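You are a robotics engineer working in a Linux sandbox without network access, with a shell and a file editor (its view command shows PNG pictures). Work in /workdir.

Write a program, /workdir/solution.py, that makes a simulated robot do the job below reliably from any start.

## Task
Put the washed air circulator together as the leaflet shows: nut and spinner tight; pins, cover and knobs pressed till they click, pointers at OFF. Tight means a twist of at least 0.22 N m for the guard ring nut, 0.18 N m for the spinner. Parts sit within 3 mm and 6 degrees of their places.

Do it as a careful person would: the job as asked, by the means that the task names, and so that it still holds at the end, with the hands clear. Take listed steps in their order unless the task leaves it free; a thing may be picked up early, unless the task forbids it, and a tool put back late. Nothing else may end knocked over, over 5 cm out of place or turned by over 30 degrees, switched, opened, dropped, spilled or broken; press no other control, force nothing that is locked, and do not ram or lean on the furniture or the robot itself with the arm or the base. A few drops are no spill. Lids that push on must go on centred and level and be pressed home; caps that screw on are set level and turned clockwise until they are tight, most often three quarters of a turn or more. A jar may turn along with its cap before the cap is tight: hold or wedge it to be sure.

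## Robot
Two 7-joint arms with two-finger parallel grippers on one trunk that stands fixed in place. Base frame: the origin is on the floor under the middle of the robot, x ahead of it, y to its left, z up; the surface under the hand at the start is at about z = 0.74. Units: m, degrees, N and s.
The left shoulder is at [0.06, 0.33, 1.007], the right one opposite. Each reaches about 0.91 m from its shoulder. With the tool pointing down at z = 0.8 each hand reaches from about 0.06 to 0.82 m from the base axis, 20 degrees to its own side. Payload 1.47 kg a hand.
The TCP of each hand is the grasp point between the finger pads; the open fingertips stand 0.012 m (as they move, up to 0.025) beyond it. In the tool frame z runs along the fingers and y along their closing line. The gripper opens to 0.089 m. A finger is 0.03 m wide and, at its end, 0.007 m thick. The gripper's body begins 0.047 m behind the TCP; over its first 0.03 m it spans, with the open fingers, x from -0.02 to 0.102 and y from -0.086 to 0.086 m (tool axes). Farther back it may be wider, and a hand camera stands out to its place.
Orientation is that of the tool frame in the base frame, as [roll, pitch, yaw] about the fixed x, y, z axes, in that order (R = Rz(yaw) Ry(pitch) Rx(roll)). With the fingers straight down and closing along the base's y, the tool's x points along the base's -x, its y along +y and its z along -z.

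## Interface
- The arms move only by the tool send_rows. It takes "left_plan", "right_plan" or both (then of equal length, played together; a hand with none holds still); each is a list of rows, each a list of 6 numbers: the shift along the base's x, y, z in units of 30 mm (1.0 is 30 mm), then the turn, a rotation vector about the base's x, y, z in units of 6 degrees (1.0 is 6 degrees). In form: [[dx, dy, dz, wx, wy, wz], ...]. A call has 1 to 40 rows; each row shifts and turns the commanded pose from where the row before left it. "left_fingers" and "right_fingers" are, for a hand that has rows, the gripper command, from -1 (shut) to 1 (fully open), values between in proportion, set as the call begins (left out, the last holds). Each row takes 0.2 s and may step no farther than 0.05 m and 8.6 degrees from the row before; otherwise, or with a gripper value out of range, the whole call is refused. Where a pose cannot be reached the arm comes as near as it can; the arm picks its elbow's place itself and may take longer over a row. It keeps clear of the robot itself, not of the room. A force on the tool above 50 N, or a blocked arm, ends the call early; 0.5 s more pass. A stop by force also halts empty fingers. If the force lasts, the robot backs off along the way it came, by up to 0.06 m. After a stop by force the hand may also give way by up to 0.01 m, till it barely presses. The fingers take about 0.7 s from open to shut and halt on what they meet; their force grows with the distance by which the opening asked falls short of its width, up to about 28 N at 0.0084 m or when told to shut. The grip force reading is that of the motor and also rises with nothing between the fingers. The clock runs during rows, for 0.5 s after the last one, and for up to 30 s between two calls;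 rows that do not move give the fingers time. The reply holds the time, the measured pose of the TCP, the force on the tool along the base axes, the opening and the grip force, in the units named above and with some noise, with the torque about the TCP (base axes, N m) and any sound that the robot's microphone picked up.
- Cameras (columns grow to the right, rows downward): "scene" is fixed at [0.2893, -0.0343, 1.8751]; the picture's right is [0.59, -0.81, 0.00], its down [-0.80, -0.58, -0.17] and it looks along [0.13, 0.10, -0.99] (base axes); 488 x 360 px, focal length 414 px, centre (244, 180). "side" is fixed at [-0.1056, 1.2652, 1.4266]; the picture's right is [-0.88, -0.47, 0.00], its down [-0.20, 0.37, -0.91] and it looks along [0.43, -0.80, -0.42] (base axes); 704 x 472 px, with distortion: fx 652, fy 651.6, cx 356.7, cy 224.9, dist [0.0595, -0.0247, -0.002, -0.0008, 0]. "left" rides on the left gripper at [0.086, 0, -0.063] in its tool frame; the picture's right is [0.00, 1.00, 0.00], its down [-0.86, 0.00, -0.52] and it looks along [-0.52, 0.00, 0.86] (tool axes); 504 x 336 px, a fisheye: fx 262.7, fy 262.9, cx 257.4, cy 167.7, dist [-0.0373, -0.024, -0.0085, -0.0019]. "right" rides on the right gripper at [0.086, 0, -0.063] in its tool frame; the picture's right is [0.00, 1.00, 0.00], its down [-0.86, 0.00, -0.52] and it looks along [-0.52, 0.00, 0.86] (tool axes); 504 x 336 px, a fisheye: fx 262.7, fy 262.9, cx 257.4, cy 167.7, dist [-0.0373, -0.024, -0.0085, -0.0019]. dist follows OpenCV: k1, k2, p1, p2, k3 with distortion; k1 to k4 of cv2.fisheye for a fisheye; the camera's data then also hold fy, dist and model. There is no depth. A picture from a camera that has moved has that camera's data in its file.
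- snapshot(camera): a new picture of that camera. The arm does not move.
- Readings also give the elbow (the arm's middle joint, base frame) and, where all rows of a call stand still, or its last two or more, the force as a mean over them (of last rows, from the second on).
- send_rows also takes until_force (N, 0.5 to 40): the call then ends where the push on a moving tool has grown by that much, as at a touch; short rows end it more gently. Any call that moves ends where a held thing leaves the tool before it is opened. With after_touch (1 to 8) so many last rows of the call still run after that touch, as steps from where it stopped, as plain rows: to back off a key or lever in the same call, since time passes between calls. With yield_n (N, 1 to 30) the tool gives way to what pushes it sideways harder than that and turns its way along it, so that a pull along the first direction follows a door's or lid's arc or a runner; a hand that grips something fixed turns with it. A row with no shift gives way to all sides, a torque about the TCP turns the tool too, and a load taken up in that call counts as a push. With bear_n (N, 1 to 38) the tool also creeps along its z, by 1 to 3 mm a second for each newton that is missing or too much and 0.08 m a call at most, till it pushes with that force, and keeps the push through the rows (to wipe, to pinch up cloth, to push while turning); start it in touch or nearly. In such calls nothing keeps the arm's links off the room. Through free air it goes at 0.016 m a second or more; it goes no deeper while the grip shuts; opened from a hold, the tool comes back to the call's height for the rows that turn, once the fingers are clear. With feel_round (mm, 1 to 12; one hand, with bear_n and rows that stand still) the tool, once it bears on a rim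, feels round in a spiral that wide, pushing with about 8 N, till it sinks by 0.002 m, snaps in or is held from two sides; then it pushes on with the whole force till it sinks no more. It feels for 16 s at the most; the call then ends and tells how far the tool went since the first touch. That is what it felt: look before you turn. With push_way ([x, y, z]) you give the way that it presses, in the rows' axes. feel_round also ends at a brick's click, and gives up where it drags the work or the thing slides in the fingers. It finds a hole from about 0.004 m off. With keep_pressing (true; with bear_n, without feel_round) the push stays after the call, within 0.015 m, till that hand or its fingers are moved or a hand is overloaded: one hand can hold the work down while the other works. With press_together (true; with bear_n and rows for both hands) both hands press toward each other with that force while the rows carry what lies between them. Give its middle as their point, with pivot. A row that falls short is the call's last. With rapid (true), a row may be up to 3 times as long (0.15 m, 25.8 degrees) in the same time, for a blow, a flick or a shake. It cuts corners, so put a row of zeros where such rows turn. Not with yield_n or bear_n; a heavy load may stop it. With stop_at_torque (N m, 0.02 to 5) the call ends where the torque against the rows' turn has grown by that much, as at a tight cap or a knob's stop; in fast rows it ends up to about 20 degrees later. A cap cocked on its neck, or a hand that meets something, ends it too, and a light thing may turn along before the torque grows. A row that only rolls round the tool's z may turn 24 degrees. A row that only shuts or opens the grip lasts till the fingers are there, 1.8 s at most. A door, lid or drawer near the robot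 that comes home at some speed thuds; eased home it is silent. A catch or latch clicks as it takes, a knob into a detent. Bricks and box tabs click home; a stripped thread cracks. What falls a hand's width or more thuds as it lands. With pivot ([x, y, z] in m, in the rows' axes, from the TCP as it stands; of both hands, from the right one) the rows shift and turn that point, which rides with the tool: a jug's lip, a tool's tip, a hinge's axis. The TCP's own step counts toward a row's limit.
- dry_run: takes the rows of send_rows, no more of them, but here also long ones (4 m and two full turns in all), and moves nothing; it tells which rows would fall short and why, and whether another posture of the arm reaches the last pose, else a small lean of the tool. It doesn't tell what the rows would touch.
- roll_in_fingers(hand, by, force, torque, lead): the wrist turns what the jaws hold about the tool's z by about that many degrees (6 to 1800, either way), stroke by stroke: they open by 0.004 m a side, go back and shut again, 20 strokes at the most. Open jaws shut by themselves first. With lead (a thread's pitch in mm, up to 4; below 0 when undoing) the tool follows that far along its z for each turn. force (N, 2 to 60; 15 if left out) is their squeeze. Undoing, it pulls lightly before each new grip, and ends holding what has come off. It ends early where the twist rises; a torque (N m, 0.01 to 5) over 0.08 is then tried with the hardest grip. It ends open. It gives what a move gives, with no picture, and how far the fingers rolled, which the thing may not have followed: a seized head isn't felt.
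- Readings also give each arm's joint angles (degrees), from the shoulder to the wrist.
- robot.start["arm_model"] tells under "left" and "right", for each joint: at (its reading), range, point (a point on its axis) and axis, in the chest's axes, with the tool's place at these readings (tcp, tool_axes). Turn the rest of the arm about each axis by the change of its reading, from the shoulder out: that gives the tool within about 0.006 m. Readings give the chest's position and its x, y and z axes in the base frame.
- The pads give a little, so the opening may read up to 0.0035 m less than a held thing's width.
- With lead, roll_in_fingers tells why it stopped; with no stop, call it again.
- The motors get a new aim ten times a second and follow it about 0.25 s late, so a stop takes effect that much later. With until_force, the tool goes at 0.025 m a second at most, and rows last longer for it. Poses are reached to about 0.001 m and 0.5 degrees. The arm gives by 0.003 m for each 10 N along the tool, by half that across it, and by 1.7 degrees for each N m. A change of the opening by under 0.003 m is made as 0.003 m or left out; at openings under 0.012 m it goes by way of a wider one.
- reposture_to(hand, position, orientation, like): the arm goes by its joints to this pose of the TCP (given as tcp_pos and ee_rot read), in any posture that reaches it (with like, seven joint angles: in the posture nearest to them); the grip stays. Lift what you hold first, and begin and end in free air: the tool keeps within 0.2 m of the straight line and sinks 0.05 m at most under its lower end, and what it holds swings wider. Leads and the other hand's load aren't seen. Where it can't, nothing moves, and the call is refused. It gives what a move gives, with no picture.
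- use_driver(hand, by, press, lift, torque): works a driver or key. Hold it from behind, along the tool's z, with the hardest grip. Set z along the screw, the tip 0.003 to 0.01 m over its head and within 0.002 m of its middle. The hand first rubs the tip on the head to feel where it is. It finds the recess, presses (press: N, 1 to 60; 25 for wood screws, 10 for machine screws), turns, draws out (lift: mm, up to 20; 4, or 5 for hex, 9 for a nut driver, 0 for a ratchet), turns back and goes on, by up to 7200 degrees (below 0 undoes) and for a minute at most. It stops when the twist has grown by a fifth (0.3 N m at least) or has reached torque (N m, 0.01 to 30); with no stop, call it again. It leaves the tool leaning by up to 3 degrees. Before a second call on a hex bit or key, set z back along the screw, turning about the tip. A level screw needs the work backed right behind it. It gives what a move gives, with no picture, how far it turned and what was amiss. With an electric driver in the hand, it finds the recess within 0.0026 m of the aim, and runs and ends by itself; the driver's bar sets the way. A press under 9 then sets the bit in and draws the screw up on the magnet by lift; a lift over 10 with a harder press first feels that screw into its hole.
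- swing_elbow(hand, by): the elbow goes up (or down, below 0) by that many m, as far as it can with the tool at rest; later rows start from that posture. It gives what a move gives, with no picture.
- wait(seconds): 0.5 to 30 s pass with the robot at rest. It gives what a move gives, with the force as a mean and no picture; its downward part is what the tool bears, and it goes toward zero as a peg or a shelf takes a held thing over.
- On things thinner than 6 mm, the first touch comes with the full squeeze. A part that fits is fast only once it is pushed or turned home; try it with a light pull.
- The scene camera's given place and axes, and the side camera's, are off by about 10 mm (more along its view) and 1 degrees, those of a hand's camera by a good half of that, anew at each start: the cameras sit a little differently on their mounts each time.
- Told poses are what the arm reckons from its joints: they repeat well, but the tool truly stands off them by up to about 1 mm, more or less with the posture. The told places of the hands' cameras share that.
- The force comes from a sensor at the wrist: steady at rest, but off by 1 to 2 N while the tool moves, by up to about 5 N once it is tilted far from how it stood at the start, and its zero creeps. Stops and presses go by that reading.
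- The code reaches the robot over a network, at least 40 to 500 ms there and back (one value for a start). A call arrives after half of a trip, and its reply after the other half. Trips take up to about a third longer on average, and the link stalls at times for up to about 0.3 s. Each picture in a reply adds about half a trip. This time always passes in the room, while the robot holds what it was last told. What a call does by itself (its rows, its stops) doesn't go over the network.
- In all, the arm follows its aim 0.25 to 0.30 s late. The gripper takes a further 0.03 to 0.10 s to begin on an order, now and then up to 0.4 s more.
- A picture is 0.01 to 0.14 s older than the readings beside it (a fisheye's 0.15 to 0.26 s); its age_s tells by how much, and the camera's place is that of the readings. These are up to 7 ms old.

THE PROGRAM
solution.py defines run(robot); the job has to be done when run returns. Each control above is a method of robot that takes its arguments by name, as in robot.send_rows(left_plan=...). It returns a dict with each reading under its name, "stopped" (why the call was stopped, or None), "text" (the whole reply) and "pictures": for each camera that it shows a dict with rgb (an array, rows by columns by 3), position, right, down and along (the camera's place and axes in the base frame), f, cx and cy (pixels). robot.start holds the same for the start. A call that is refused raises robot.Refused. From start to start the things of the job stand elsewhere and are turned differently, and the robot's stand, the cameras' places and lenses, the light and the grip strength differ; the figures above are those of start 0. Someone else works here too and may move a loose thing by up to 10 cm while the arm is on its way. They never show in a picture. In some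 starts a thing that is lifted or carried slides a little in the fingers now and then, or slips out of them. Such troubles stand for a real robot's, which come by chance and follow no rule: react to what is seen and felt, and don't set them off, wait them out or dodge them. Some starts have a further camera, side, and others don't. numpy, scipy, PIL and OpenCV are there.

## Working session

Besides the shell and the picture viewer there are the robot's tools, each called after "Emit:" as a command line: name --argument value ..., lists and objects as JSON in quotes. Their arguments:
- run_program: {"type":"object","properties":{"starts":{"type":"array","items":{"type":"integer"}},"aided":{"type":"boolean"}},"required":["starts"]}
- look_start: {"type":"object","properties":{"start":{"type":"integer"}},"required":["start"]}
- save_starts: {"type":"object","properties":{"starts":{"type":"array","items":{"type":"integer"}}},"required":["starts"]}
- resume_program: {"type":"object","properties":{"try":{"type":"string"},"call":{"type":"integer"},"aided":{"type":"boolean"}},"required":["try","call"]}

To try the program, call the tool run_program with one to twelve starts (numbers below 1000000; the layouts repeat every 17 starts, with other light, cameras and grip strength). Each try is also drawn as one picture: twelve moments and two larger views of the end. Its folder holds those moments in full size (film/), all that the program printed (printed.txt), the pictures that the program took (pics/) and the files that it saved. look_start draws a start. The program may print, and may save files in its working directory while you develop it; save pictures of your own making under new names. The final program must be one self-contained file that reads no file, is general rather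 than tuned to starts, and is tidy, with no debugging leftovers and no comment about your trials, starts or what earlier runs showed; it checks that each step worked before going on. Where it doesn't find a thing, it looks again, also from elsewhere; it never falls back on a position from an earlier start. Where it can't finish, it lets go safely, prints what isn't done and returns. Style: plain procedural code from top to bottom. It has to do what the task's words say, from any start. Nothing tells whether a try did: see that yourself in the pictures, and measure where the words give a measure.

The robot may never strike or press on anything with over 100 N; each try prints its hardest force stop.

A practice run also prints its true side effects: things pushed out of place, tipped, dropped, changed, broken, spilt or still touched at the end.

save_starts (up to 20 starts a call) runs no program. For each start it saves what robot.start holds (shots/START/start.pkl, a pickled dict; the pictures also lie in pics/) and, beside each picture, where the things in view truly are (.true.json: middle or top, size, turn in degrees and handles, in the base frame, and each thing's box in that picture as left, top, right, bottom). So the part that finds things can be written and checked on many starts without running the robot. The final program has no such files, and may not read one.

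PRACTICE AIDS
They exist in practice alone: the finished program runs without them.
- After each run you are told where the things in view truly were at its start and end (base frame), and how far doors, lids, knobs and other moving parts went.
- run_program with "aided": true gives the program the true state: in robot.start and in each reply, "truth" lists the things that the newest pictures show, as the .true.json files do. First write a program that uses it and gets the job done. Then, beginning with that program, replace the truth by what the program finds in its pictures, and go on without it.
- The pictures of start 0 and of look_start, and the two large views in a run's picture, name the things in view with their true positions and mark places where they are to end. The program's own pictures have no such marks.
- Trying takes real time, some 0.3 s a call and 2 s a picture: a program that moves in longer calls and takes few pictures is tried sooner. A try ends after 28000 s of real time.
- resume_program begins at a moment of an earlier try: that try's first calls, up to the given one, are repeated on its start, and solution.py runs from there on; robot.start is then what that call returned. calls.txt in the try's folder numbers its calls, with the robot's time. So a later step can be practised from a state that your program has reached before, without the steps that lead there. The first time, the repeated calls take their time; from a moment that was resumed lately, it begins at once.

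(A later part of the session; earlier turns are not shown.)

View /tmp/a.png

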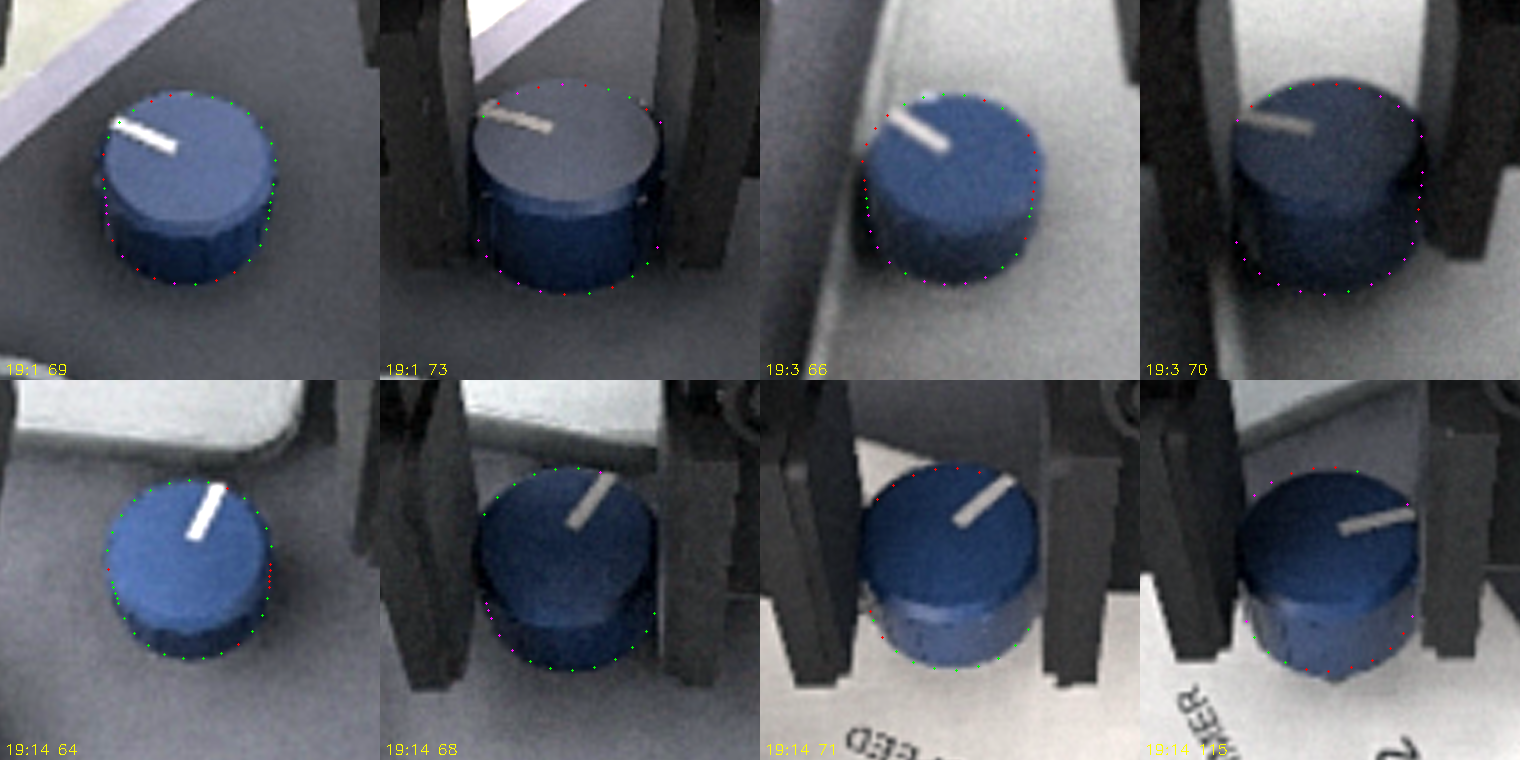

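```bash
cd /workdir && wc -l src/*.py dev/*.py && cat src/a_base.py src/b_arm.py src/c_room.py
```

```text
  102 src/a_base.py
   72 src/b_arm.py
   56 src/c_room.py
  116 src/d_move.py
   67 src/e_see.py
  126 src/f_fit.py
   57 src/g_find.py
  109 src/h_survey.py
  201 src/i_handle.py
   88 src/k_job.py
   99 dev/ba.py
   21 dev/cam.py
   21 dev/kin.py
   18 dev/lay.py
   41 dev/lib0.py
   46 dev/lib1.py
   26 dev/m1.py
   33 dev/m2.py
   45 dev/m3.py
   10 dev/sh.py
   14 dev/show.py
   30 dev/sim1.py
   12 dev/t1.py
   12 dev/t2.py
   12 dev/t3.py
   10 dev/t4.py
   44 dev/t5.py
   13 dev/t6.py
   16 dev/t7.py
   20 dev/t8.py
   20 dev/t9.py
   55 dev/t_collect.py
   21 dev/t_rep.py
   73 dev/tail.py
   68 dev/v.py
 1774 total
"""Assembles the air circulator in the order of its leaflet.

Units are m, degrees and N. A part's frame has its origin under its axis and z up as
it is fitted. A tool pose is (x, y, z, side, lean): `side` is the compass direction of
the hand's camera, `lean` swings the fingers from straight down toward that side.
"""
import cv2
import numpy as np
from scipy.optimize import least_squares
from scipy.spatial.transform import Rotation

HANDS = ('left', 'right')
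TABLE, TRAY_FLOOR = 0.740, 0.744
WIDE = 0.0888
UP = np.array([0.0, 0.0, 1.0])

# Places on the body, on a guard and on the tray that has the pins' sockets.
AXIS, PEG = (0, 0), (-0.0315, 0)
STEMS = [(-0.105, 0.045), (-0.105, -0.045)]
LUGS = [(-0.098, 0), (0.049, -0.0849), (0.049, 0.0849)]
SOCKETS = [(-0.12, -0.02), (-0.12, -0.065), (-0.12, -0.11)]

link = {}       # the robot and its last readings
aim = {}        # hand -> commanded tool frame
mount = {}      # hand -> shift and turn of its camera from where it is said to be
held = {}       # hand -> (name, frame of the part in the tool frame)
where = {}      # name -> frame of a thing as last seen
anchor = {}     # hand -> frame of the body as that arm reckons it
fixed = set()   # names of the things that are not looked for on the table


class Setback(Exception):
    """A step did not work and has to be begun again."""


# ---------------------------------------------------------------- frames

def upright(x=0.0, y=0.0, z=0.0, yaw=0.0):
    c, s = np.cos(np.radians(yaw)), np.sin(np.radians(yaw))
    return np.array([[c, -s, 0, x], [s, c, 0, y], [0, 0, 1, z], [0, 0, 0, 1.0]])


def nudge(step):
    """The frame for a shift (m) and a rotation vector (rad)."""
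    frame = np.eye(4)
    frame[:3, :3], frame[:3, 3] = Rotation.from_rotvec(step[3:]).as_matrix(), step[:3]
    return frame


def tool_frame(pose):
    pose = np.asarray(pose, float)
    side, lean = np.radians(pose[..., 3]), np.radians(pose[..., 4])
    c, s, cl, sl, zero = np.cos(side), np.sin(side), np.cos(lean), np.sin(lean), 0 * side
    rows = [[c * cl, s, c * sl, pose[..., 0]], [s * cl, -c, s * sl, pose[..., 1]],
            [sl, zero, -cl, pose[..., 2]], [zero, zero, zero, zero + 1]]
    return np.moveaxis(np.array(rows), (0, 1), (-2, -1))


def tool_pose(frame):
    side = np.degrees(np.arctan2(frame[..., 0, 1], -frame[..., 1, 1]))
    lean = np.degrees(np.arctan2(frame[..., 2, 0], -frame[..., 2, 2]))
    return np.concatenate([frame[..., :3, 3], side[..., None], lean[..., None]], -1)


def apply(frame, points):
    return np.asarray(points, float) @ np.swapaxes(frame[..., :3, :3], -1, -2) + (
        frame[:3, 3] if frame.ndim == 2 else frame[..., None, :3, 3])


def inverse(frame):
    return np.linalg.inv(frame)


def raised(frame, height):
    return upright(z=height) @ frame


def wrap(angle):
    return (angle + 180) % 360 - 180


def heading(vector):
    return np.degrees(np.arctan2(vector[..., 1], vector[..., 0]))


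def toward(angle):
    angle = np.radians(angle)
    return np.stack([np.cos(angle), np.sin(angle), 0 * angle], -1)


def length(vector):
    return np.linalg.norm(vector, axis=-1)


def dot(first, second):
    return (first * second).sum(-1)


def kind(name):
    return name.rstrip(' 0123456789')


# ---------------------------------------------------------------- the arms

UPPER_ARM, FOREARM, WRIST_OFFSET, HAND_LENGTH = 0.2977, 0.3511, 0.076, 0.247
UPPER_ARM_BEND, FOREARM_BEND = 10.15, 12.75
STRETCH = 0.636
CAMERA = np.array([[0, -0.8559, -0.5172, 0.0862], [1, 0, 0, 0], [0, -0.5172, 0.8559, -0.063], [0, 0, 0, 1]])


def shoulder(hand):
    start = link['robot'].start
    return np.add(start['chest position'], start['arm_model'][hand]['point'][0])


def bearing(hand, point):
    return heading(np.asarray(point)[..., :3] - shoulder(hand))


def posture(hand, frames):
    """The wrist's distance from the shoulder and the joint angles that reach tool frames with the elbow up."""
    rolls = np.arange(-180, 180, 3.0)
    along = frames[..., None, :3, 2]
    out = apply(frames, toward(rolls)) - frames[..., None, :3, 3]
    wrist = frames[..., None, :3, 3] - HAND_LENGTH * along - WRIST_OFFSET * out - shoulder(hand)
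    span, ahead, hinge = length(wrist), toward(heading(wrist)), np.cross(out, along)
    rise, level = np.arcsin(wrist[..., 2] / span), np.cross(UP, ahead)
    lower, upper = (np.arccos(np.clip((span ** 2 + a ** 2 - b ** 2) / (2 * span * a), -1, 1))
                    for a, b in ((FOREARM, UPPER_ARM), (UPPER_ARM, FOREARM)))
    slope = rise - lower - np.radians(FOREARM_BEND)
    forearm = np.cos(slope)[..., None] * ahead + np.sin(slope)[..., None] * UP
    twist = np.degrees(np.arctan2(dot(np.cross(level, hinge), forearm), dot(level, hinge)))
    pitch = 90 - np.degrees(rise + upper) - UPPER_ARM_BEND
    sign = 1 if hand == 'right' else -1
    joints = [sign * heading(wrist), pitch, 0 * span, 90 - np.degrees(slope) - pitch, sign * twist,
              np.degrees(np.arctan2(dot(out, -forearm), -dot(along, forearm))) % 360 - 180, -sign * (rolls + 0 * span)]
    best = np.argmin(abs(dot(hinge, forearm)) * 400 + abs(twist), -1)[..., None]
    span, *joints = (np.take_along_axis(values, best, -1)[..., 0] for values in [span] + joints)
    return span, np.stack(joints, -1)


def strain(hand, frames):
    """How awkward tool frames are for the arm; from 1 on they are out of bounds."""
    span, joints = posture(hand, frames)
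    return np.max([(span - 0.56) / (STRETCH - 0.56), (0.27 - span) / 0.11, abs(joints[..., 4]) / 60, (abs(joints[..., 6]) - 70) / 72, 0 * span], 0)


def drawn_in(hand, poses):
    """The poses, pulled toward the shoulder as far as is needed to reach them."""
    poses = np.array(poses, float)
    for _ in range(4):
        excess = np.maximum(posture(hand, tool_frame(poses))[0] - STRETCH, 0)
        poses[..., :3] -= excess[..., None] * toward(bearing(hand, poses))
    return poses


def fingertip(opening):
    """How far the fingertips stand beyond the TCP."""
    return np.sqrt(0.055 ** 2 - (opening / 2 - 0.009) ** 2) - 0.0297


def hand_points(opening, step):
    """Points on the outside of the fingers and, with some room to spare, of the gripper, its camera and the wrist."""
    tip, half = fingertip(opening), opening / 2
    outline = [(0, tip), (0.0035, tip), (0.007, tip), (0, tip - 0.008), (0.011, tip - 0.008), (0.013, tip - 0.02), (0.025, tip - 0.045)]
    points = [(x, sign * (half + y), z) for x in np.arange(-0.015, 0.0151, step) for y, z in outline for sign in (-1, 1)]
    points += [(x, sign * (half + y), tip - back) for x in (-0.015, 0.015) for y in (0, 0.007)
               for back in np.arange(step, 0.035, step) for sign in (-1, 1)]
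    points += [(x, y, -0.043) for x in (-0.023, 0.023) for y in np.linspace(-1, 1, 9) * (0.063 + 0.3 * opening)]
    points += [(x, y, z) for x, z in ((0.045, -0.07), (0.07, -0.06), (0.106, -0.045), (0.117, -0.085)) for y in (-0.022, 0, 0.022)]
    points += [0.053 * toward(a) - back * UP for a in range(0, 360, 45) for back in (0.095, 0.14, 0.19, 0.24, 0.29)]
    return np.array(points)


# ---------------------------------------------------------------- what is in the way

def block(radius, top, bottom=0.0, middle=AXIS, hollow=-1.0, sizes=(0, 0)):
    """An upright cylinder or tube; with sizes, its round corners are drawn apart into a box."""
    return radius, top, bottom, middle, hollow, sizes


BULK = {
    'knob': [block(0.0135, 0.017)], 'nut': [block(0.025, 0.014)], 'spinner': [block(0.015, 0.018)],
    'cover': [block(0.021, 0.018)], 'socket': [block(0.011, 0.016)],
    'pin': [block(0.007, 0.027, 0.013), block(0.003, 0.013)],
    'impeller': [block(0.019, 0.026), block(0.04, 0.013), block(0.076, 0.024, hollow=0.04)],
    'rear guard': [block(0.06, 0.004), block(0.076, 0.014, hollow=0.06), block(0.09, 0.041, hollow=0.078),
                   block(0.005, 0.041, 0.03, (0.105, 0), sizes=(0.012, 0.025))] + [block(0.01, 0.041, 0.03, lug) for lug in LUGS],
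    'front guard': [block(0.09, 0.012), block(0.083, 0.024), block(0.074, 0.033), block(0.06, 0.040), block(0.021, 0.054)]
    + [block(0.01, 0.009, middle=lug) for lug in LUGS],
    'body': [block(0.03, 0.026, middle=(-0.025, 0), sizes=(0.085, 0.055)), block(0.04, 0.1), block(0.016, 0.118), block(0.005, 0.161),
             block(0.005, 0.09, sizes=(0.015, 0.055))],
    'tray': [block(0.015, 0.012, hollow=0.011, sizes=(0.14, 0.15))],
}


def clearance(points, skip=()):
    """Distance of points from the table, the things on it, the leaflet and the wall."""
    local = apply(inverse(where['body']), points)
    gaps = [0.82 * (0.135 - local[..., 0]) + 0.57 * local[..., 2], local[..., 1] + 0.60, local[..., 2] + 0.004]
    for name in set(where) - set(skip):
        local = apply(inverse(where[name]), points)
        for radius, top, bottom, middle, hollow, sizes in BULK[kind(name)]:
            out = length(np.maximum(abs(local[..., :2] - middle) - sizes, 0))
            gaps.append(np.max([out - radius, hollow - out, local[..., 2] - top, bottom - local[..., 2]], 0))
        gaps = [np.min(gaps, 0)]
    return np.min(gaps, 0)


def outline(name):
    """Points round a part, in its own frame."""
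    return np.vstack([np.r_[middle, height] + radius * toward(np.arange(0, 360, 30.0))
                      for radius, top, bottom, middle, _, _ in BULK[kind(name)] for height in (bottom, top)])


def room(hand, frames):
    """The least clearance of the hand and its load in each of the tool frames."""
    points, skip = hand_points(float(reading(hand, 'opening')), 0.015), ()
    if hand in held:
        name, grip = held[hand]
        points, skip = np.vstack([points, apply(grip, outline(name))]), (name,)
    return clearance(apply(frames, points), skip).min(-1)


def floor(point):
    """The height of the table or the tray under a point."""
    inside = [(abs(apply(inverse(frame), point)[:2]) < (0.155, 0.165)).all() for name, frame in where.items() if kind(name) == 'tray']
    return TRAY_FLOOR if any(inside) else TABLE
```

```bash
cd /workdir && cat src/d_move.py src/e_see.py src/f_fit.py
```

```text
# ---------------------------------------------------------------- moving

def note(reply):
    link['reply'] = reply
    return reply


def reading(hand, what):
    return np.array(link['reply'][f'{hand}_{what}'], float)


def tool(hand):
    """The measured tool frame."""
    turn = Rotation.from_euler('xyz', reading(hand, 'ee_rot'), degrees=True).as_rotvec()
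    return nudge(np.r_[reading(hand, 'tcp_pos'), turn])


def follow(hand, frames, **options):
    """Sends the hand through the frames, a row each. Returns why it was stopped, if it was."""
    for first in range(0, len(frames), 40):
        rows = []
        for frame in frames[first:first + 40]:
            turn = Rotation.from_matrix(frame[:3, :3] @ aim[hand][:3, :3].T).as_rotvec(degrees=True)
            rows.append(np.r_[(frame - aim[hand])[:3, 3] / 0.03, turn / 6].tolist())
            aim[hand] = frame
        reply = note(link['robot'].send_rows(**{hand + '_plan': rows}, **options))
        if reply['stopped'] or any('out of reach' in key for key in reply):
            aim[hand] = tool(hand)
            return reply['stopped'] or 'out of reach'
    return None


def glide(hand, goal, step=0.02, turn=6, rest=0, **options):
    """Moves the tool to a frame in a straight line."""
    start = aim[hand]
    shift = (goal - start)[:3, 3]
    rotation = Rotation.from_matrix(goal[:3, :3] @ start[:3, :3].T).as_rotvec()
    count = int(max(length(shift) / step, np.degrees(length(rotation)) / turn)) + 1
    frames = []
    for share in np.arange(1, count + 1) / count:
        frames.append(nudge(np.r_[start[:3, 3] + share * shift, share * rotation]))
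        frames[-1][:3, :3] = frames[-1][:3, :3] @ start[:3, :3]
    return follow(hand, frames + [goal] * rest, **options)


def fingers(hand, opening):
    follow(hand, [aim[hand]], **{hand + '_fingers': float(np.clip(2 * opening / WIDE - 1, -1, 1))})
    return float(reading(hand, 'opening'))


def route(hand, start, goal, height):
    """Three legs of poses from start to goal: up, round the shoulder at no less than the height, and down."""
    ends = np.array([start, goal])
    bearings = bearing(hand, ends)
    ends[:, 3] = wrap(ends[:, 3] - bearings)
    ends[:, 0], ends[:, 1] = length((ends[:, :3] - shoulder(hand))[:, :2]), bearings
    corners = ends[[0, 0, 1, 1]]
    corners[1:3, 2] = np.maximum(corners[1:3, 2], height)
    legs = []
    for a, b in zip(corners, corners[1:]):
        out, swing, rise, turn, lean = b - a
        count = max(length([out, np.radians(swing) * max(a[0], b[0]), rise]) / 0.025, np.hypot(turn + swing, lean) / 6.5)
        leg = np.linspace(a, b, int(count) + 2)[1:]
        leg[:, 3] += leg[:, 1]
        leg[:, :2] = (shoulder(hand) + leg[:, :1] * toward(leg[:, 1]))[:, :2]
        legs.append(drawn_in(hand, leg))
    return legs


def reposture(hand, frame):
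    """Takes the tool to a frame by the arm's joints, so that the elbow ends up on top."""
    angles = Rotation.from_matrix(frame[:3, :3]).as_euler('xyz', degrees=True)
    reply = note(link['robot'].reposture_to(hand=hand, position=frame[:3, 3].tolist(), orientation=angles.tolist(),
                                            like=posture(hand, frame)[1].tolist()))
    aim[hand] = tool(hand)
    return reply['stopped']


def travel(hand, goal):
    """Takes the hand and its load to a tool frame, as low as clears everything on the way."""
    start, end = tool_pose(aim[hand]), tool_pose(goal)
    stretch = length((end - start)[:3]) / 0.15 + abs(end[4] - start[4]) / 40
    by_joints = hand not in held and (stretch > 1 or abs(wrap(end[3] - start[3])) > 60 or abs(reading(hand, 'joint angles')[2]) > 20)
    least = min(0.025, *(room(hand, np.array([aim[hand], goal])) - 0.002))
    for height in np.arange(min(start[2], end[2]), 1.12, 0.01):
        up, across, down = (tool_frame(leg) for leg in route(hand, start, end, height))
        sagging = across.copy()
        sagging[:, 2, 3] -= by_joints * 0.05 * min(stretch, 1) * np.sin(np.linspace(0, np.pi, len(across)))
        if room(hand, sagging).min() >= max(least, 0.02 * min(stretch * 3, 1)):
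            break
    rows = [*up, up[-1], *across, across[-1], *down, down[-1]]
    if by_joints and not (height > start[2] and follow(hand, up)):
        try:
            if not reposture(hand, across[-1]):
                rows = [*down, down[-1]]
        except link['robot'].Refused:
            rows = [*across, across[-1], *down, down[-1]]
    stop = link['reply']['stopped'] if by_joints else None
    stop = stop or follow(hand, rows)
    if stop:
        raise Setback(f'the {hand} arm was stopped on its way: {stop}')


def park(hand):
    """Takes the hand up and out to its own side."""
    x, y, side = (0.38, 0.50, 25) if hand == 'left' else (0.40, -0.30, 5)
    spot = tool_frame([x, y, 1.0, side, 5])
    if length((aim[hand] - spot)[:3, 3]) > 0.01:
        travel(hand, spot)


def call_on(hand):
    """Makes room for a hand."""
    park(HANDS[hand == 'left'])


# ---------------------------------------------------------------- cameras

def view_of(hand, picture):
    turn = Rotation.from_matrix(np.stack([picture['right'], picture['down'], picture['along']], 1))
    rgb = picture['rgb'].astype(np.float32)
    lit = rgb[rgb.min(-1) > 40]
    rgb /= np.median(lit / lit.mean(-1, keepdims=True), 0)
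    told = nudge(np.r_[picture['position'], turn.as_rotvec()])
    return dict(picture, rgb=rgb, hand=hand, told=told, tool=told @ inverse(CAMERA), opening=float(reading(hand, 'opening')))


def snap(hand):
    return view_of(hand, link['robot'].snapshot(camera=hand)['pictures'][hand])


def look(hand, point, distance, turn=0, lean=25):
    """A picture of a point from about that distance, turn from the arm's bearing and lean."""
    options = []
    for extra in (0, 0.03, 0.06, 0.1):
        for more in (0, -8, 8, -16, 16, -26, 26, 36):
            frame = tool_frame([0, 0, 0, bearing(hand, point) + turn, lean + more])
            options.append(upright(*(point - apply(frame @ CAMERA, (distance + extra) * UP))) @ frame)
    options = np.array(options)
    travel(hand, options[np.argmin(np.maximum(strain(hand, options), 0.85) + 10 * (room(hand, options) < 0.02))])
    return snap(hand)


def eye(view):
    return view['told'] @ nudge(mount[view['hand']])


def project(view, points):
    """Fisheye pixels of points that are given in the camera's frame."""
    radius = length(points[..., :2]) + 1e-12
    angle = np.minimum(np.arctan2(radius, points[..., 2]), 1.25)
    bent = angle * np.polyval(np.r_[view['dist'][::-1], 1], angle ** 2)
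    return points[..., :2] * (bent / radius)[..., None] * [view['f'], view['fy']] + [view['cx'], view['cy']]


def in_sight(view, points):
    """Which points lie in the picture and not behind the gripper."""
    pixels = project(view, apply(inverse(eye(view)), points))
    seen = (pixels > 5).all(-1) & (pixels < np.array(view['rgb'].shape[1::-1]) - 6).all(-1)
    seen &= length(pixels - [view['cx'], view['cy']]) < 0.92 * view['f']
    origin = (inverse(view['tool']) @ eye(view))[:3, 3]
    rays = apply(inverse(view['tool']), points) - origin + 1e-9
    tip, half = fingertip(view['opening']), view['opening'] / 2
    boxes = [((-0.016, half - 0.0008, -0.1), (0.016, half + 0.008, tip + 0.001)),
             ((-0.016, half, -0.1), (0.016, half + 0.016, tip - 0.006)),
             ((-0.018, half - 0.006, -0.1), (0.018, half + 0.03, tip - 0.034)),
             ((-0.03, 0, -0.1), (0.03, 0.08, -0.04))]
    for box in boxes:
        for mirror in ([1, 1, 1], [1, -1, 1]):
            ends = (np.multiply(box, mirror) - origin) / rays[..., None, :]
            seen &= ends.min(-2).max(-1) > np.minimum(ends.max(-2).min(-1), 1)
    return seen


def sample(view, pixels):
    pixels = pixels.astype(np.float32)
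    return cv2.remap(view['rgb'], pixels[..., 0], pixels[..., 1], cv2.INTER_CUBIC)


def colours(view, points):
    return sample(view, project(view, apply(inverse(eye(view)), points)))


# ---------------------------------------------------------------- shapes and how they are fitted to pictures

# Weights on red, green and blue that tell a part from what lies round it.
LIGHT, DARK, BLUE, ORANGE, RED = (0.33, 0.33, 0.33), (-0.33, -0.33, -0.33), (-1, 0, 1), (1, 0, -1), (1, -0.5, -0.5)

# Cylinders (tint, middle, radius, bottom, top) show their outline and hide what is behind them.
POSTS = {
    'body': [(DARK, AXIS, 0.0155, 0.100, 0.118), (None, AXIS, 0.040, 0.05, 0.100), (None, AXIS, 0.005, 0.1, 0.161),
             (RED, PEG, 0.0017, 0.100, 0.107), (None, (0, 0.047), 0.015, 0.026, 0.09), (None, (0, -0.047), 0.015, 0.026, 0.09)],
    'knob': [(BLUE, AXIS, 0.0133, 0.001, 0.016)],
    'nut': [(DARK, AXIS, 0.0248, 0.001, 0.014)],
    'spinner': [(ORANGE, AXIS, 0.0147, 0.001, 0.017)],
    'cover': [(BLUE, AXIS, 0.0207, 0.008, 0.0157), (BLUE, AXIS, 0.014, 0, 0.008)],
    'pin': [(ORANGE, AXIS, 0.0068, 0.013, 0.0262), (ORANGE, AXIS, 0.0025, 0.0008, 0.013)],
}
# Circles (tint inside, middle, radius, height, half): half is 1 for the near, -1 for the far one, 0 for both.
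RINGS = {
    'body': [(LIGHT, AXIS, 0.040, 0.100, -1)],
    'nut': [(DARK, AXIS, 0.0160, 0.014, -1), (LIGHT, AXIS, 0.0245, 0.014, 1)],
    'socket': [(LIGHT, AXIS, 0.011, 0.016, 0), (DARK, AXIS, 0.0033, 0.016, 0)],
    'impeller': [(DARK, AXIS, 0.0037, 0.026, 0), (LIGHT, AXIS, 0.019, 0.026, 0)],
    'rear guard': [(BLUE, AXIS, 0.040, 0.003, 0), (ORANGE, AXIS, 0.0166, 0.0027, 0), (RED, PEG, 0.0053, 0.003, 0),
                   (BLUE, AXIS, 0.0892, 0.0405, -1)] + [(DARK, lug, 0.003, 0.040, 0) for lug in LUGS],
    'front guard': [(LIGHT, AXIS, 0.021, 0.054, 0), (DARK, AXIS, 0.0142, 0.0535, 0), (LIGHT, AXIS, 0.0893, 0.005, 1)]
    + [(DARK, lug, 0.003, 0.009, 0) for lug in LUGS] + [(LIGHT, lug, 0.0095, 0.009, -1) for lug in LUGS],
}
# Rounded boxes (tint, middle, half sizes, corner radius, height, half).
PLATES = {'body': [(LIGHT, (-0.025, 0), (0.114, 0.084), 0.029, 0.025, -1)],
          'tray': [(LIGHT, AXIS, (0.155, 0.165), 0.015, 0.011, -1)]}


def crosses(points, origin, post, reach):
    """Whether rays from the origin through the points meet a cylinder within `reach` times their length."""
    _, middle, radius, bottom, top = post
    rays, start = points - origin + 1e-9, origin[:2] - middle
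    ends = (np.array([bottom + 2e-4, top - 2e-4]) - origin[2]) / rays[:, 2:]
    first, last = ends.min(1), np.minimum(ends.max(1), reach)
    nearest = np.clip(-(rays[:, :2] @ start) / (rays[:, :2] ** 2).sum(1), first, last)
    return (first < last) & (length(start + nearest[:, None] * rays[:, :2]) < radius - 2e-4)


def edges(shape, origin):
    """The edge points of a shape that show from the origin, with their tangents, outward normals and tints."""
    found = []

    def rim(tint, middle, radius, height, half, sizes=(0, 0)):
        normals = toward(np.linspace(0, 360, int(16 + radius * 700), endpoint=False) + 3)
        points = np.r_[middle, height] + radius * normals + np.sign(normals) * np.r_[sizes, 0]
        for axis in np.flatnonzero(sizes):
            for normal in (np.eye(3)[axis], -np.eye(3)[axis]):
                run = np.linspace(-1, 1, 14)[:, None] * np.eye(3)[1 - axis] * sizes[1 - axis]
                points = np.r_[points, np.r_[middle, height] + normal * (sizes[axis] + radius) + run]
                normals = np.r_[normals, normal + 0 * run]
        keep = half * ((origin - points) * normals).sum(1) >= 0
        found.append((points[keep], np.cross(UP, normals[keep]), normals[keep], tint))

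    for ring in RINGS.get(shape, []):
        rim(*ring)
    for tint, middle, sizes, radius, height, half in PLATES.get(shape, []):
        rim(tint, middle, radius, height, half, np.subtract(sizes, radius))
    posts = POSTS.get(shape, [])
    for tint, middle, radius, bottom, top in (post for post in posts if post[0]):
        rim(tint, middle, radius, top, np.sign(top - origin[2]))
        rim(tint, middle, radius, bottom, np.sign(origin[2] - bottom))
        spread = np.degrees(np.arccos(min(radius / length(origin[:2] - middle), 1)))
        normals = toward(heading(origin[:2] - middle) + np.repeat([-spread, spread], 5))
        heights = np.tile(np.linspace(bottom, top, 7)[1:-1], 2)
        found.append((np.r_[middle, 0] + radius * normals + heights[:, None] * UP, UP + 0 * normals, normals, tint))
    points, tangents, normals = (np.vstack([edge[i] for edge in found]) for i in range(3))
    tints = np.vstack([np.tile(edge[3], (len(edge[0]), 1)) for edge in found])
    keep = np.ones(len(points), bool)
    for post in posts:
        keep &= ~crosses(points, origin, post, 1 if shape in RINGS else 9)
    return points[keep], tangents[keep], normals[keep], tints[keep]


def match(view, name, frame, window):
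    """Looks across each edge point for the picture's edge: points, their edges' pixels and normals, and how many were sought."""
    to_camera = inverse(eye(view)) @ frame
    points, tangents, normals, tints = edges(kind(name), inverse(to_camera)[:3, 3])
    pixels, ahead, outside = (project(view, apply(to_camera, points + 1e-4 * way)) for way in (0, tangents, normals))
    along = (ahead - pixels) / (length(ahead - pixels)[:, None] + 1e-12)
    across = along[:, ::-1] * [1, -1]
    across *= np.sign(((outside - pixels) * across).sum(1))[:, None]
    steps = np.arange(-window - 1, window + 1.1, 0.5)
    lines = pixels[:, None] + steps[:, None] * across[:, None]
    profile = sum((sample(view, lines + k * along[:, None]) * tints[:, None]).sum(-1) for k in (-1, 0, 1)) / 3
    fall = profile[:, :-2] - profile[:, 2:]
    peak = np.argmax(fall[:, 1:-1] * np.exp(-0.5 * (steps[2:-2] / window) ** 2), 1)
    before, top, after = (fall[np.arange(len(peak)), peak + k] for k in range(3))
    offset = steps[peak + 2] + 0.5 * np.clip(0.5 * (before - after) / np.minimum(before - 2 * top + after, -1e-6), -1, 1)
    seen = in_sight(view, apply(frame, points))
    good = seen & (top > 3)
    return points[good], (pixels + offset[:, None] * across)[good], across[good], seen.sum()


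FLAT, SLIDE = (0.02, 0.02, 0, 0, 0, 0.2), (0.02, 0.02, 0, 0, 0, 0)


def fit(name, frame, views, play=SLIDE, windows=(8, 5, 3, 2), about=None, calibrate=False):
    """Moves a thing's frame onto its edges in the views, within its play along and about the axes of `about`.

    With calibrate, the camera's mount is fitted too. Returns the frame and the share of its edges that agree.
    """
    hand, about = views[0]['hand'], frame if about is None else about
    local = inverse(about) @ frame
    play = np.r_[play, np.array([0.01] * 3 + [0.02] * 3) * calibrate]
    values = np.r_[np.zeros(6), mount[hand]]
    free = play > 0

    def misfit(chosen):
        values[free] = chosen
        gaps = []
        for view, (points, pixels, across, _) in zip(views, matches):
            to_camera = inverse(view['told'] @ nudge(values[6:])) @ about @ nudge(values[:6]) @ local
            gaps.append(dot(project(view, apply(to_camera, points)) - pixels, across))
        return np.concatenate(gaps + [chosen / play[free]])

    for window in windows:
        matches = [match(view, name, about @ nudge(values[:6]) @ local, window) for view in views]
        result = least_squares(misfit, values[free], loss='cauchy', f_scale=max(0.35, window / 6), x_scale=play[free], max_nfev=10)
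        gaps = misfit(result.x)[:-free.sum()]
        mount[hand] = values[6:].copy()
    return about @ nudge(values[:6]) @ local, (abs(gaps) < 0.8).sum() / max(sum(found[3] for found in matches), 12)
```

```bash
cd /workdir && cat src/g_find.py src/h_survey.py
```

```text
# ---------------------------------------------------------------- finding things in a picture

CYAN = (-1, 1, 0)
# Pairs of circles (tint, middle, height, inner radius, outer radius) between which a thing stands out.
MARKS = {
    'body': [(DARK, AXIS, 0.109, 0.008, 0.030)] * 2 + [(LIGHT, (x, y), 0.025, 0.018, 0.042) for x in (-0.11, 0.06) for y in (-0.055, 0.055)],
    'tray': [(LIGHT, (x, y), 0.008, 0.014, 0.036) for x in (-0.13, 0.13) for y in (-0.14, 0.14)],
    'knob': [(BLUE, AXIS, 0.009, 0.010, 0.020)],
    'cover': [(BLUE, AXIS, 0.012, 0.018, 0.027)],
    'spinner': [(ORANGE, AXIS, 0.009, 0.012, 0.021)],
    'pin': [(ORANGE, AXIS, 0.007, 0.005, 0.013)],
    'nut': [(DARK, AXIS, 0.008, 0.020, 0.031), (DARK, AXIS, 0.008, 0.020, 0.004)],
    'impeller': [(CYAN, AXIS, 0.026, 0.013, 0.086), (CYAN, AXIS, 0.015, 0.06, 0.086), (LIGHT, AXIS, 0.026, 0.01, 0.001)],
    'rear guard': [(BLUE, AXIS, 0.003, 0.022, 0.011), (BLUE, AXIS, 0.038, 0.086, 0.1)],
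    'front guard': [(LIGHT, AXIS, 0.054, 0.018, 0.008), (LIGHT, AXIS, 0.007, 0.086, 0.097)],
}
# What tells a thing's turn: (tint, radius, height, where it lies in the thing's frame).
POINTERS = {'knob': (LIGHT, 0.008, 0.0165, [180]), 'rear guard': (RED, 0.0315, 0.003, [180]),
            'front guard': (LIGHT, 0.104, 0.009, [180, -60, 60]), 'pin': (ORANGE, 0.015, 0.007, [180])}


def shade(view, points, tint):
    return np.log(np.maximum(colours(view, points), 0) + 8) @ np.array(tint, np.float32)


def spots(view, shape, around, reach, step=0.003):
    """Frames near `around` at which a thing stands out in the view, the likeliest first, with their scores."""
    across = np.arange(-reach, reach + 1e-9, step)
    grid = np.stack(np.meshgrid(across, across, [0]), -1)[:, :, 0]
    ring = toward(np.arange(0, 360, 30.0))
    score = np.zeros(grid.shape[:2], np.float32)
    for tint, middle, height, inner, outer in MARKS[shape]:
        middles = apply(around, grid + np.r_[middle, height])
        within, without = (shade(view, (middles[:, :, None] + r * ring).reshape(len(grid), -1, 3), tint) for r in (inner, outer))
        if not sum(tint):
            without = np.maximum(without, 0)
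        contrast = np.tanh((within - without) / 0.5).reshape(score.shape + (-1,)).mean(-1)
        score += contrast * in_sight(view, middles) / len(MARKS[shape])
    smooth = cv2.GaussianBlur(score, (0, 0), 0.7)
    peaks = (smooth == cv2.dilate(smooth, np.ones((5, 5)))) & (score > 0.15)
    order = np.argsort(-score[peaks])
    return [(around @ upright(*at), value) for at, value in zip(grid[peaks][order], score[peaks][order])]


def turned(view, shape, frame):
    """The frame, turned about its axis to where the thing's pointer is seen."""
    if shape not in POINTERS:
        return frame
    tint, radius, height, angles = POINTERS[shape]
    turns = np.arange(-180, 180.0) / len(angles)
    points = apply(frame, radius * toward(turns[:, None] + angles) + height * UP)
    values, seen = shade(view, points, tint), in_sight(view, points)
    values = np.where(seen, values, np.median(values)).mean(1)
    weights = np.maximum(values - (values.max() + np.median(values)) / 2, 0) * (abs(wrap((turns - turns[values.argmax()]) * len(angles))) < 40)
    return frame @ upright(yaw=heading(weights @ toward(turns * len(angles))) / len(angles))


# ---------------------------------------------------------------- looking the table over

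PARTS = ['rear guard', 'front guard', 'impeller', 'cover', 'spinner', 'knob 1', 'knob 2', 'nut', 'pin 1', 'pin 2', 'pin 3']
SIDE = {'left': 1, 'right': -1}


def on_body(x=0.0, y=0.0, z=0.0):
    return where['body'] @ upright(x, y, z)


def best_spot(shape, views, around, reach):
    """The frame at which a large thing fits best in any of the views, and the share of its edges that agree."""
    fits = [fit(shape, frame, [view], FLAT, (14, 9, 6, 4, 3, 2)) + (score,)
            for view in views for frame, score in spots(view, shape, around, reach, 0.005)[:5]]
    return max(fits, key=lambda found: found[1] + found[2], default=(None, 0))[:2]


def find_body():
    """Finds the body from where the hands stand, or else from a few other places."""
    around = upright(0.6, 0.05, TABLE)
    views = [view_of(hand, link['robot'].start['pictures'][hand]) for hand in HANDS]
    for x, y in ((0.5, 0.15), (0.6, 0.3), (0.4, 0.0), (None, None)):
        frame, share = best_spot('body', views, around, 0.32)
        if share > 0.42:
            where['body'] = frame
            return
        if x:
            reposture('left', tool_frame([x, y, 1.08, 0, 20]))
            views = [snap('left')]
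    raise Setback('the body is not to be seen')


def calibrate(hand):
    """Looks at the body from all round, to learn where it stands and how the hand's camera is mounted."""
    call_on(hand)
    point = on_body(-0.03, 0, 0.06)[:3, 3]
    way = np.sign(reading(hand, 'joint angles')[6]) * SIDE[hand] or 1
    views = [look(hand, point, 0.23, way * turn, lean) for turn, lean in ((125, -5), (65, 25), (0, 45), (0, 10), (-65, 25), (-125, -5))]
    frame = best_spot('body', views[3:4], where['body'], 0.05)[0]
    frame, share = fit('body', where['body'] if frame is None else frame, views, FLAT, (20, 14, 9, 6, 4, 3, 2, 2), calibrate=True)
    if share < 0.5:
        mount[hand] = np.zeros(6)
        raise Setback(f'the {hand} camera does not agree with the shape of the body')
    where['body'] = anchor[hand] = frame


def lying(frame):
    """The frame of a pin whose head lies at the origin of an upright frame, with its stem along -x."""
    return frame @ nudge([0, 0, 0.007, 0, np.pi / 2, 0]) @ upright(z=-0.02)


def stands(frame):
    return frame[2, 2] > 0.8


def hidden(view, shape, frame):
    """Whether a part at this frame would be inside or behind a known thing, the leaflet or the wall."""
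    middle = apply(frame, BULK[shape][0][1] * 0.75 * UP)
    way = eye(view)[:3, 3] - middle
    line = middle + np.arange(0, 0.3, 0.006)[:, None] * way / length(way)
    skip = [name for name in where if kind(name) in ('tray', 'socket')]
    return clearance(np.vstack([line, np.r_[middle[:2], TRAY_FLOOR + 0.002]]), skip).min() < 0.001


def refit(name, frame, views, windows=(6, 4, 3, 2)):
    """Fits a thing that rests on the table or a tray."""
    if stands(frame):
        frame, share = fit(name, frame, views, FLAT if kind(name) in ('rear guard', 'front guard') else SLIDE, windows)
        return turned(views[-1], 'knob', frame) if kind(name) == 'knob' else frame, share
    free = len(views) > 1
    return fit(name, frame, views, (0.003 * free, 0.01, 0.01, 0.3, 0.1 * free, 0), windows)


def sightings(shape, views, around):
    """Where loose things of a shape show in the views, the surest first."""
    found = []
    for view in views:
        spotted = [frame for frame, score in spots(view, shape, around, 0.24) if score > 0.45 and apply(inverse(where['body']), frame[:3, 3])[0] > -0.22]
        for frame in [frame for frame in spotted[:40] if not hidden(view, shape, frame)][:6]:
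            ray = frame[:3, 3] - eye(view)[:3, 3]
            frame = turned(view, shape, upright(*(ray * (floor(frame[:3, 3]) - frame[2, 3]) / ray[2])) @ frame)
            found.append(refit(shape, lying(frame) if shape == 'pin' else frame, [view]) + (view,))
        if shape == 'pin':
            found += [refit(shape, raised(frame, 0.003), [view], (2, 2)) + (view,) for name, frame in where.items() if kind(name) == 'socket']
    return sorted((sighting for sighting in found if sighting[1] > 0.45), key=lambda sighting: -sighting[1])


def survey(hand, variant=0):
    """Looks over the hand's half of the table and notes where the loose parts lie."""
    call_on(hand)
    side, turn = SIDE[hand], (0, 35, -35)[variant % 3]
    points = [on_body(-0.07, side * y, 0.01)[:3, 3] for y in ((0.30,) if hand == 'left' and not variant else (0.17, 0.36))]
    views = [look(hand, point, 0.30, turn, 25) for point in points]
    around, tray = on_body(-0.02, side * 0.25), f'tray {HANDS.index(hand)}'
    frame, share = best_spot('tray', views, around, 0.12)
    if share > 0.4:
        where[tray] = fit('tray', frame, views, FLAT, (3, 2))[0]
        for number, at in enumerate(SOCKETS if hand == 'right' else []):
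            where[f'socket {number}'] = where[tray] @ upright(*at, 0.004)
    for name in set(PARTS) - fixed:
        if name in where and side * apply(inverse(where['body']), where[name][:3, 3])[1] > 0:
            del where[name]
    for shape in dict.fromkeys(map(kind, PARTS)):
        names = [name for name in PARTS if kind(name) == shape and name not in where]
        for frame, _, view in sightings(shape, views, raised(around, 0.004)) if names else []:
            if names and not hidden(view, shape, frame):
                where[names.pop(0)] = frame
```

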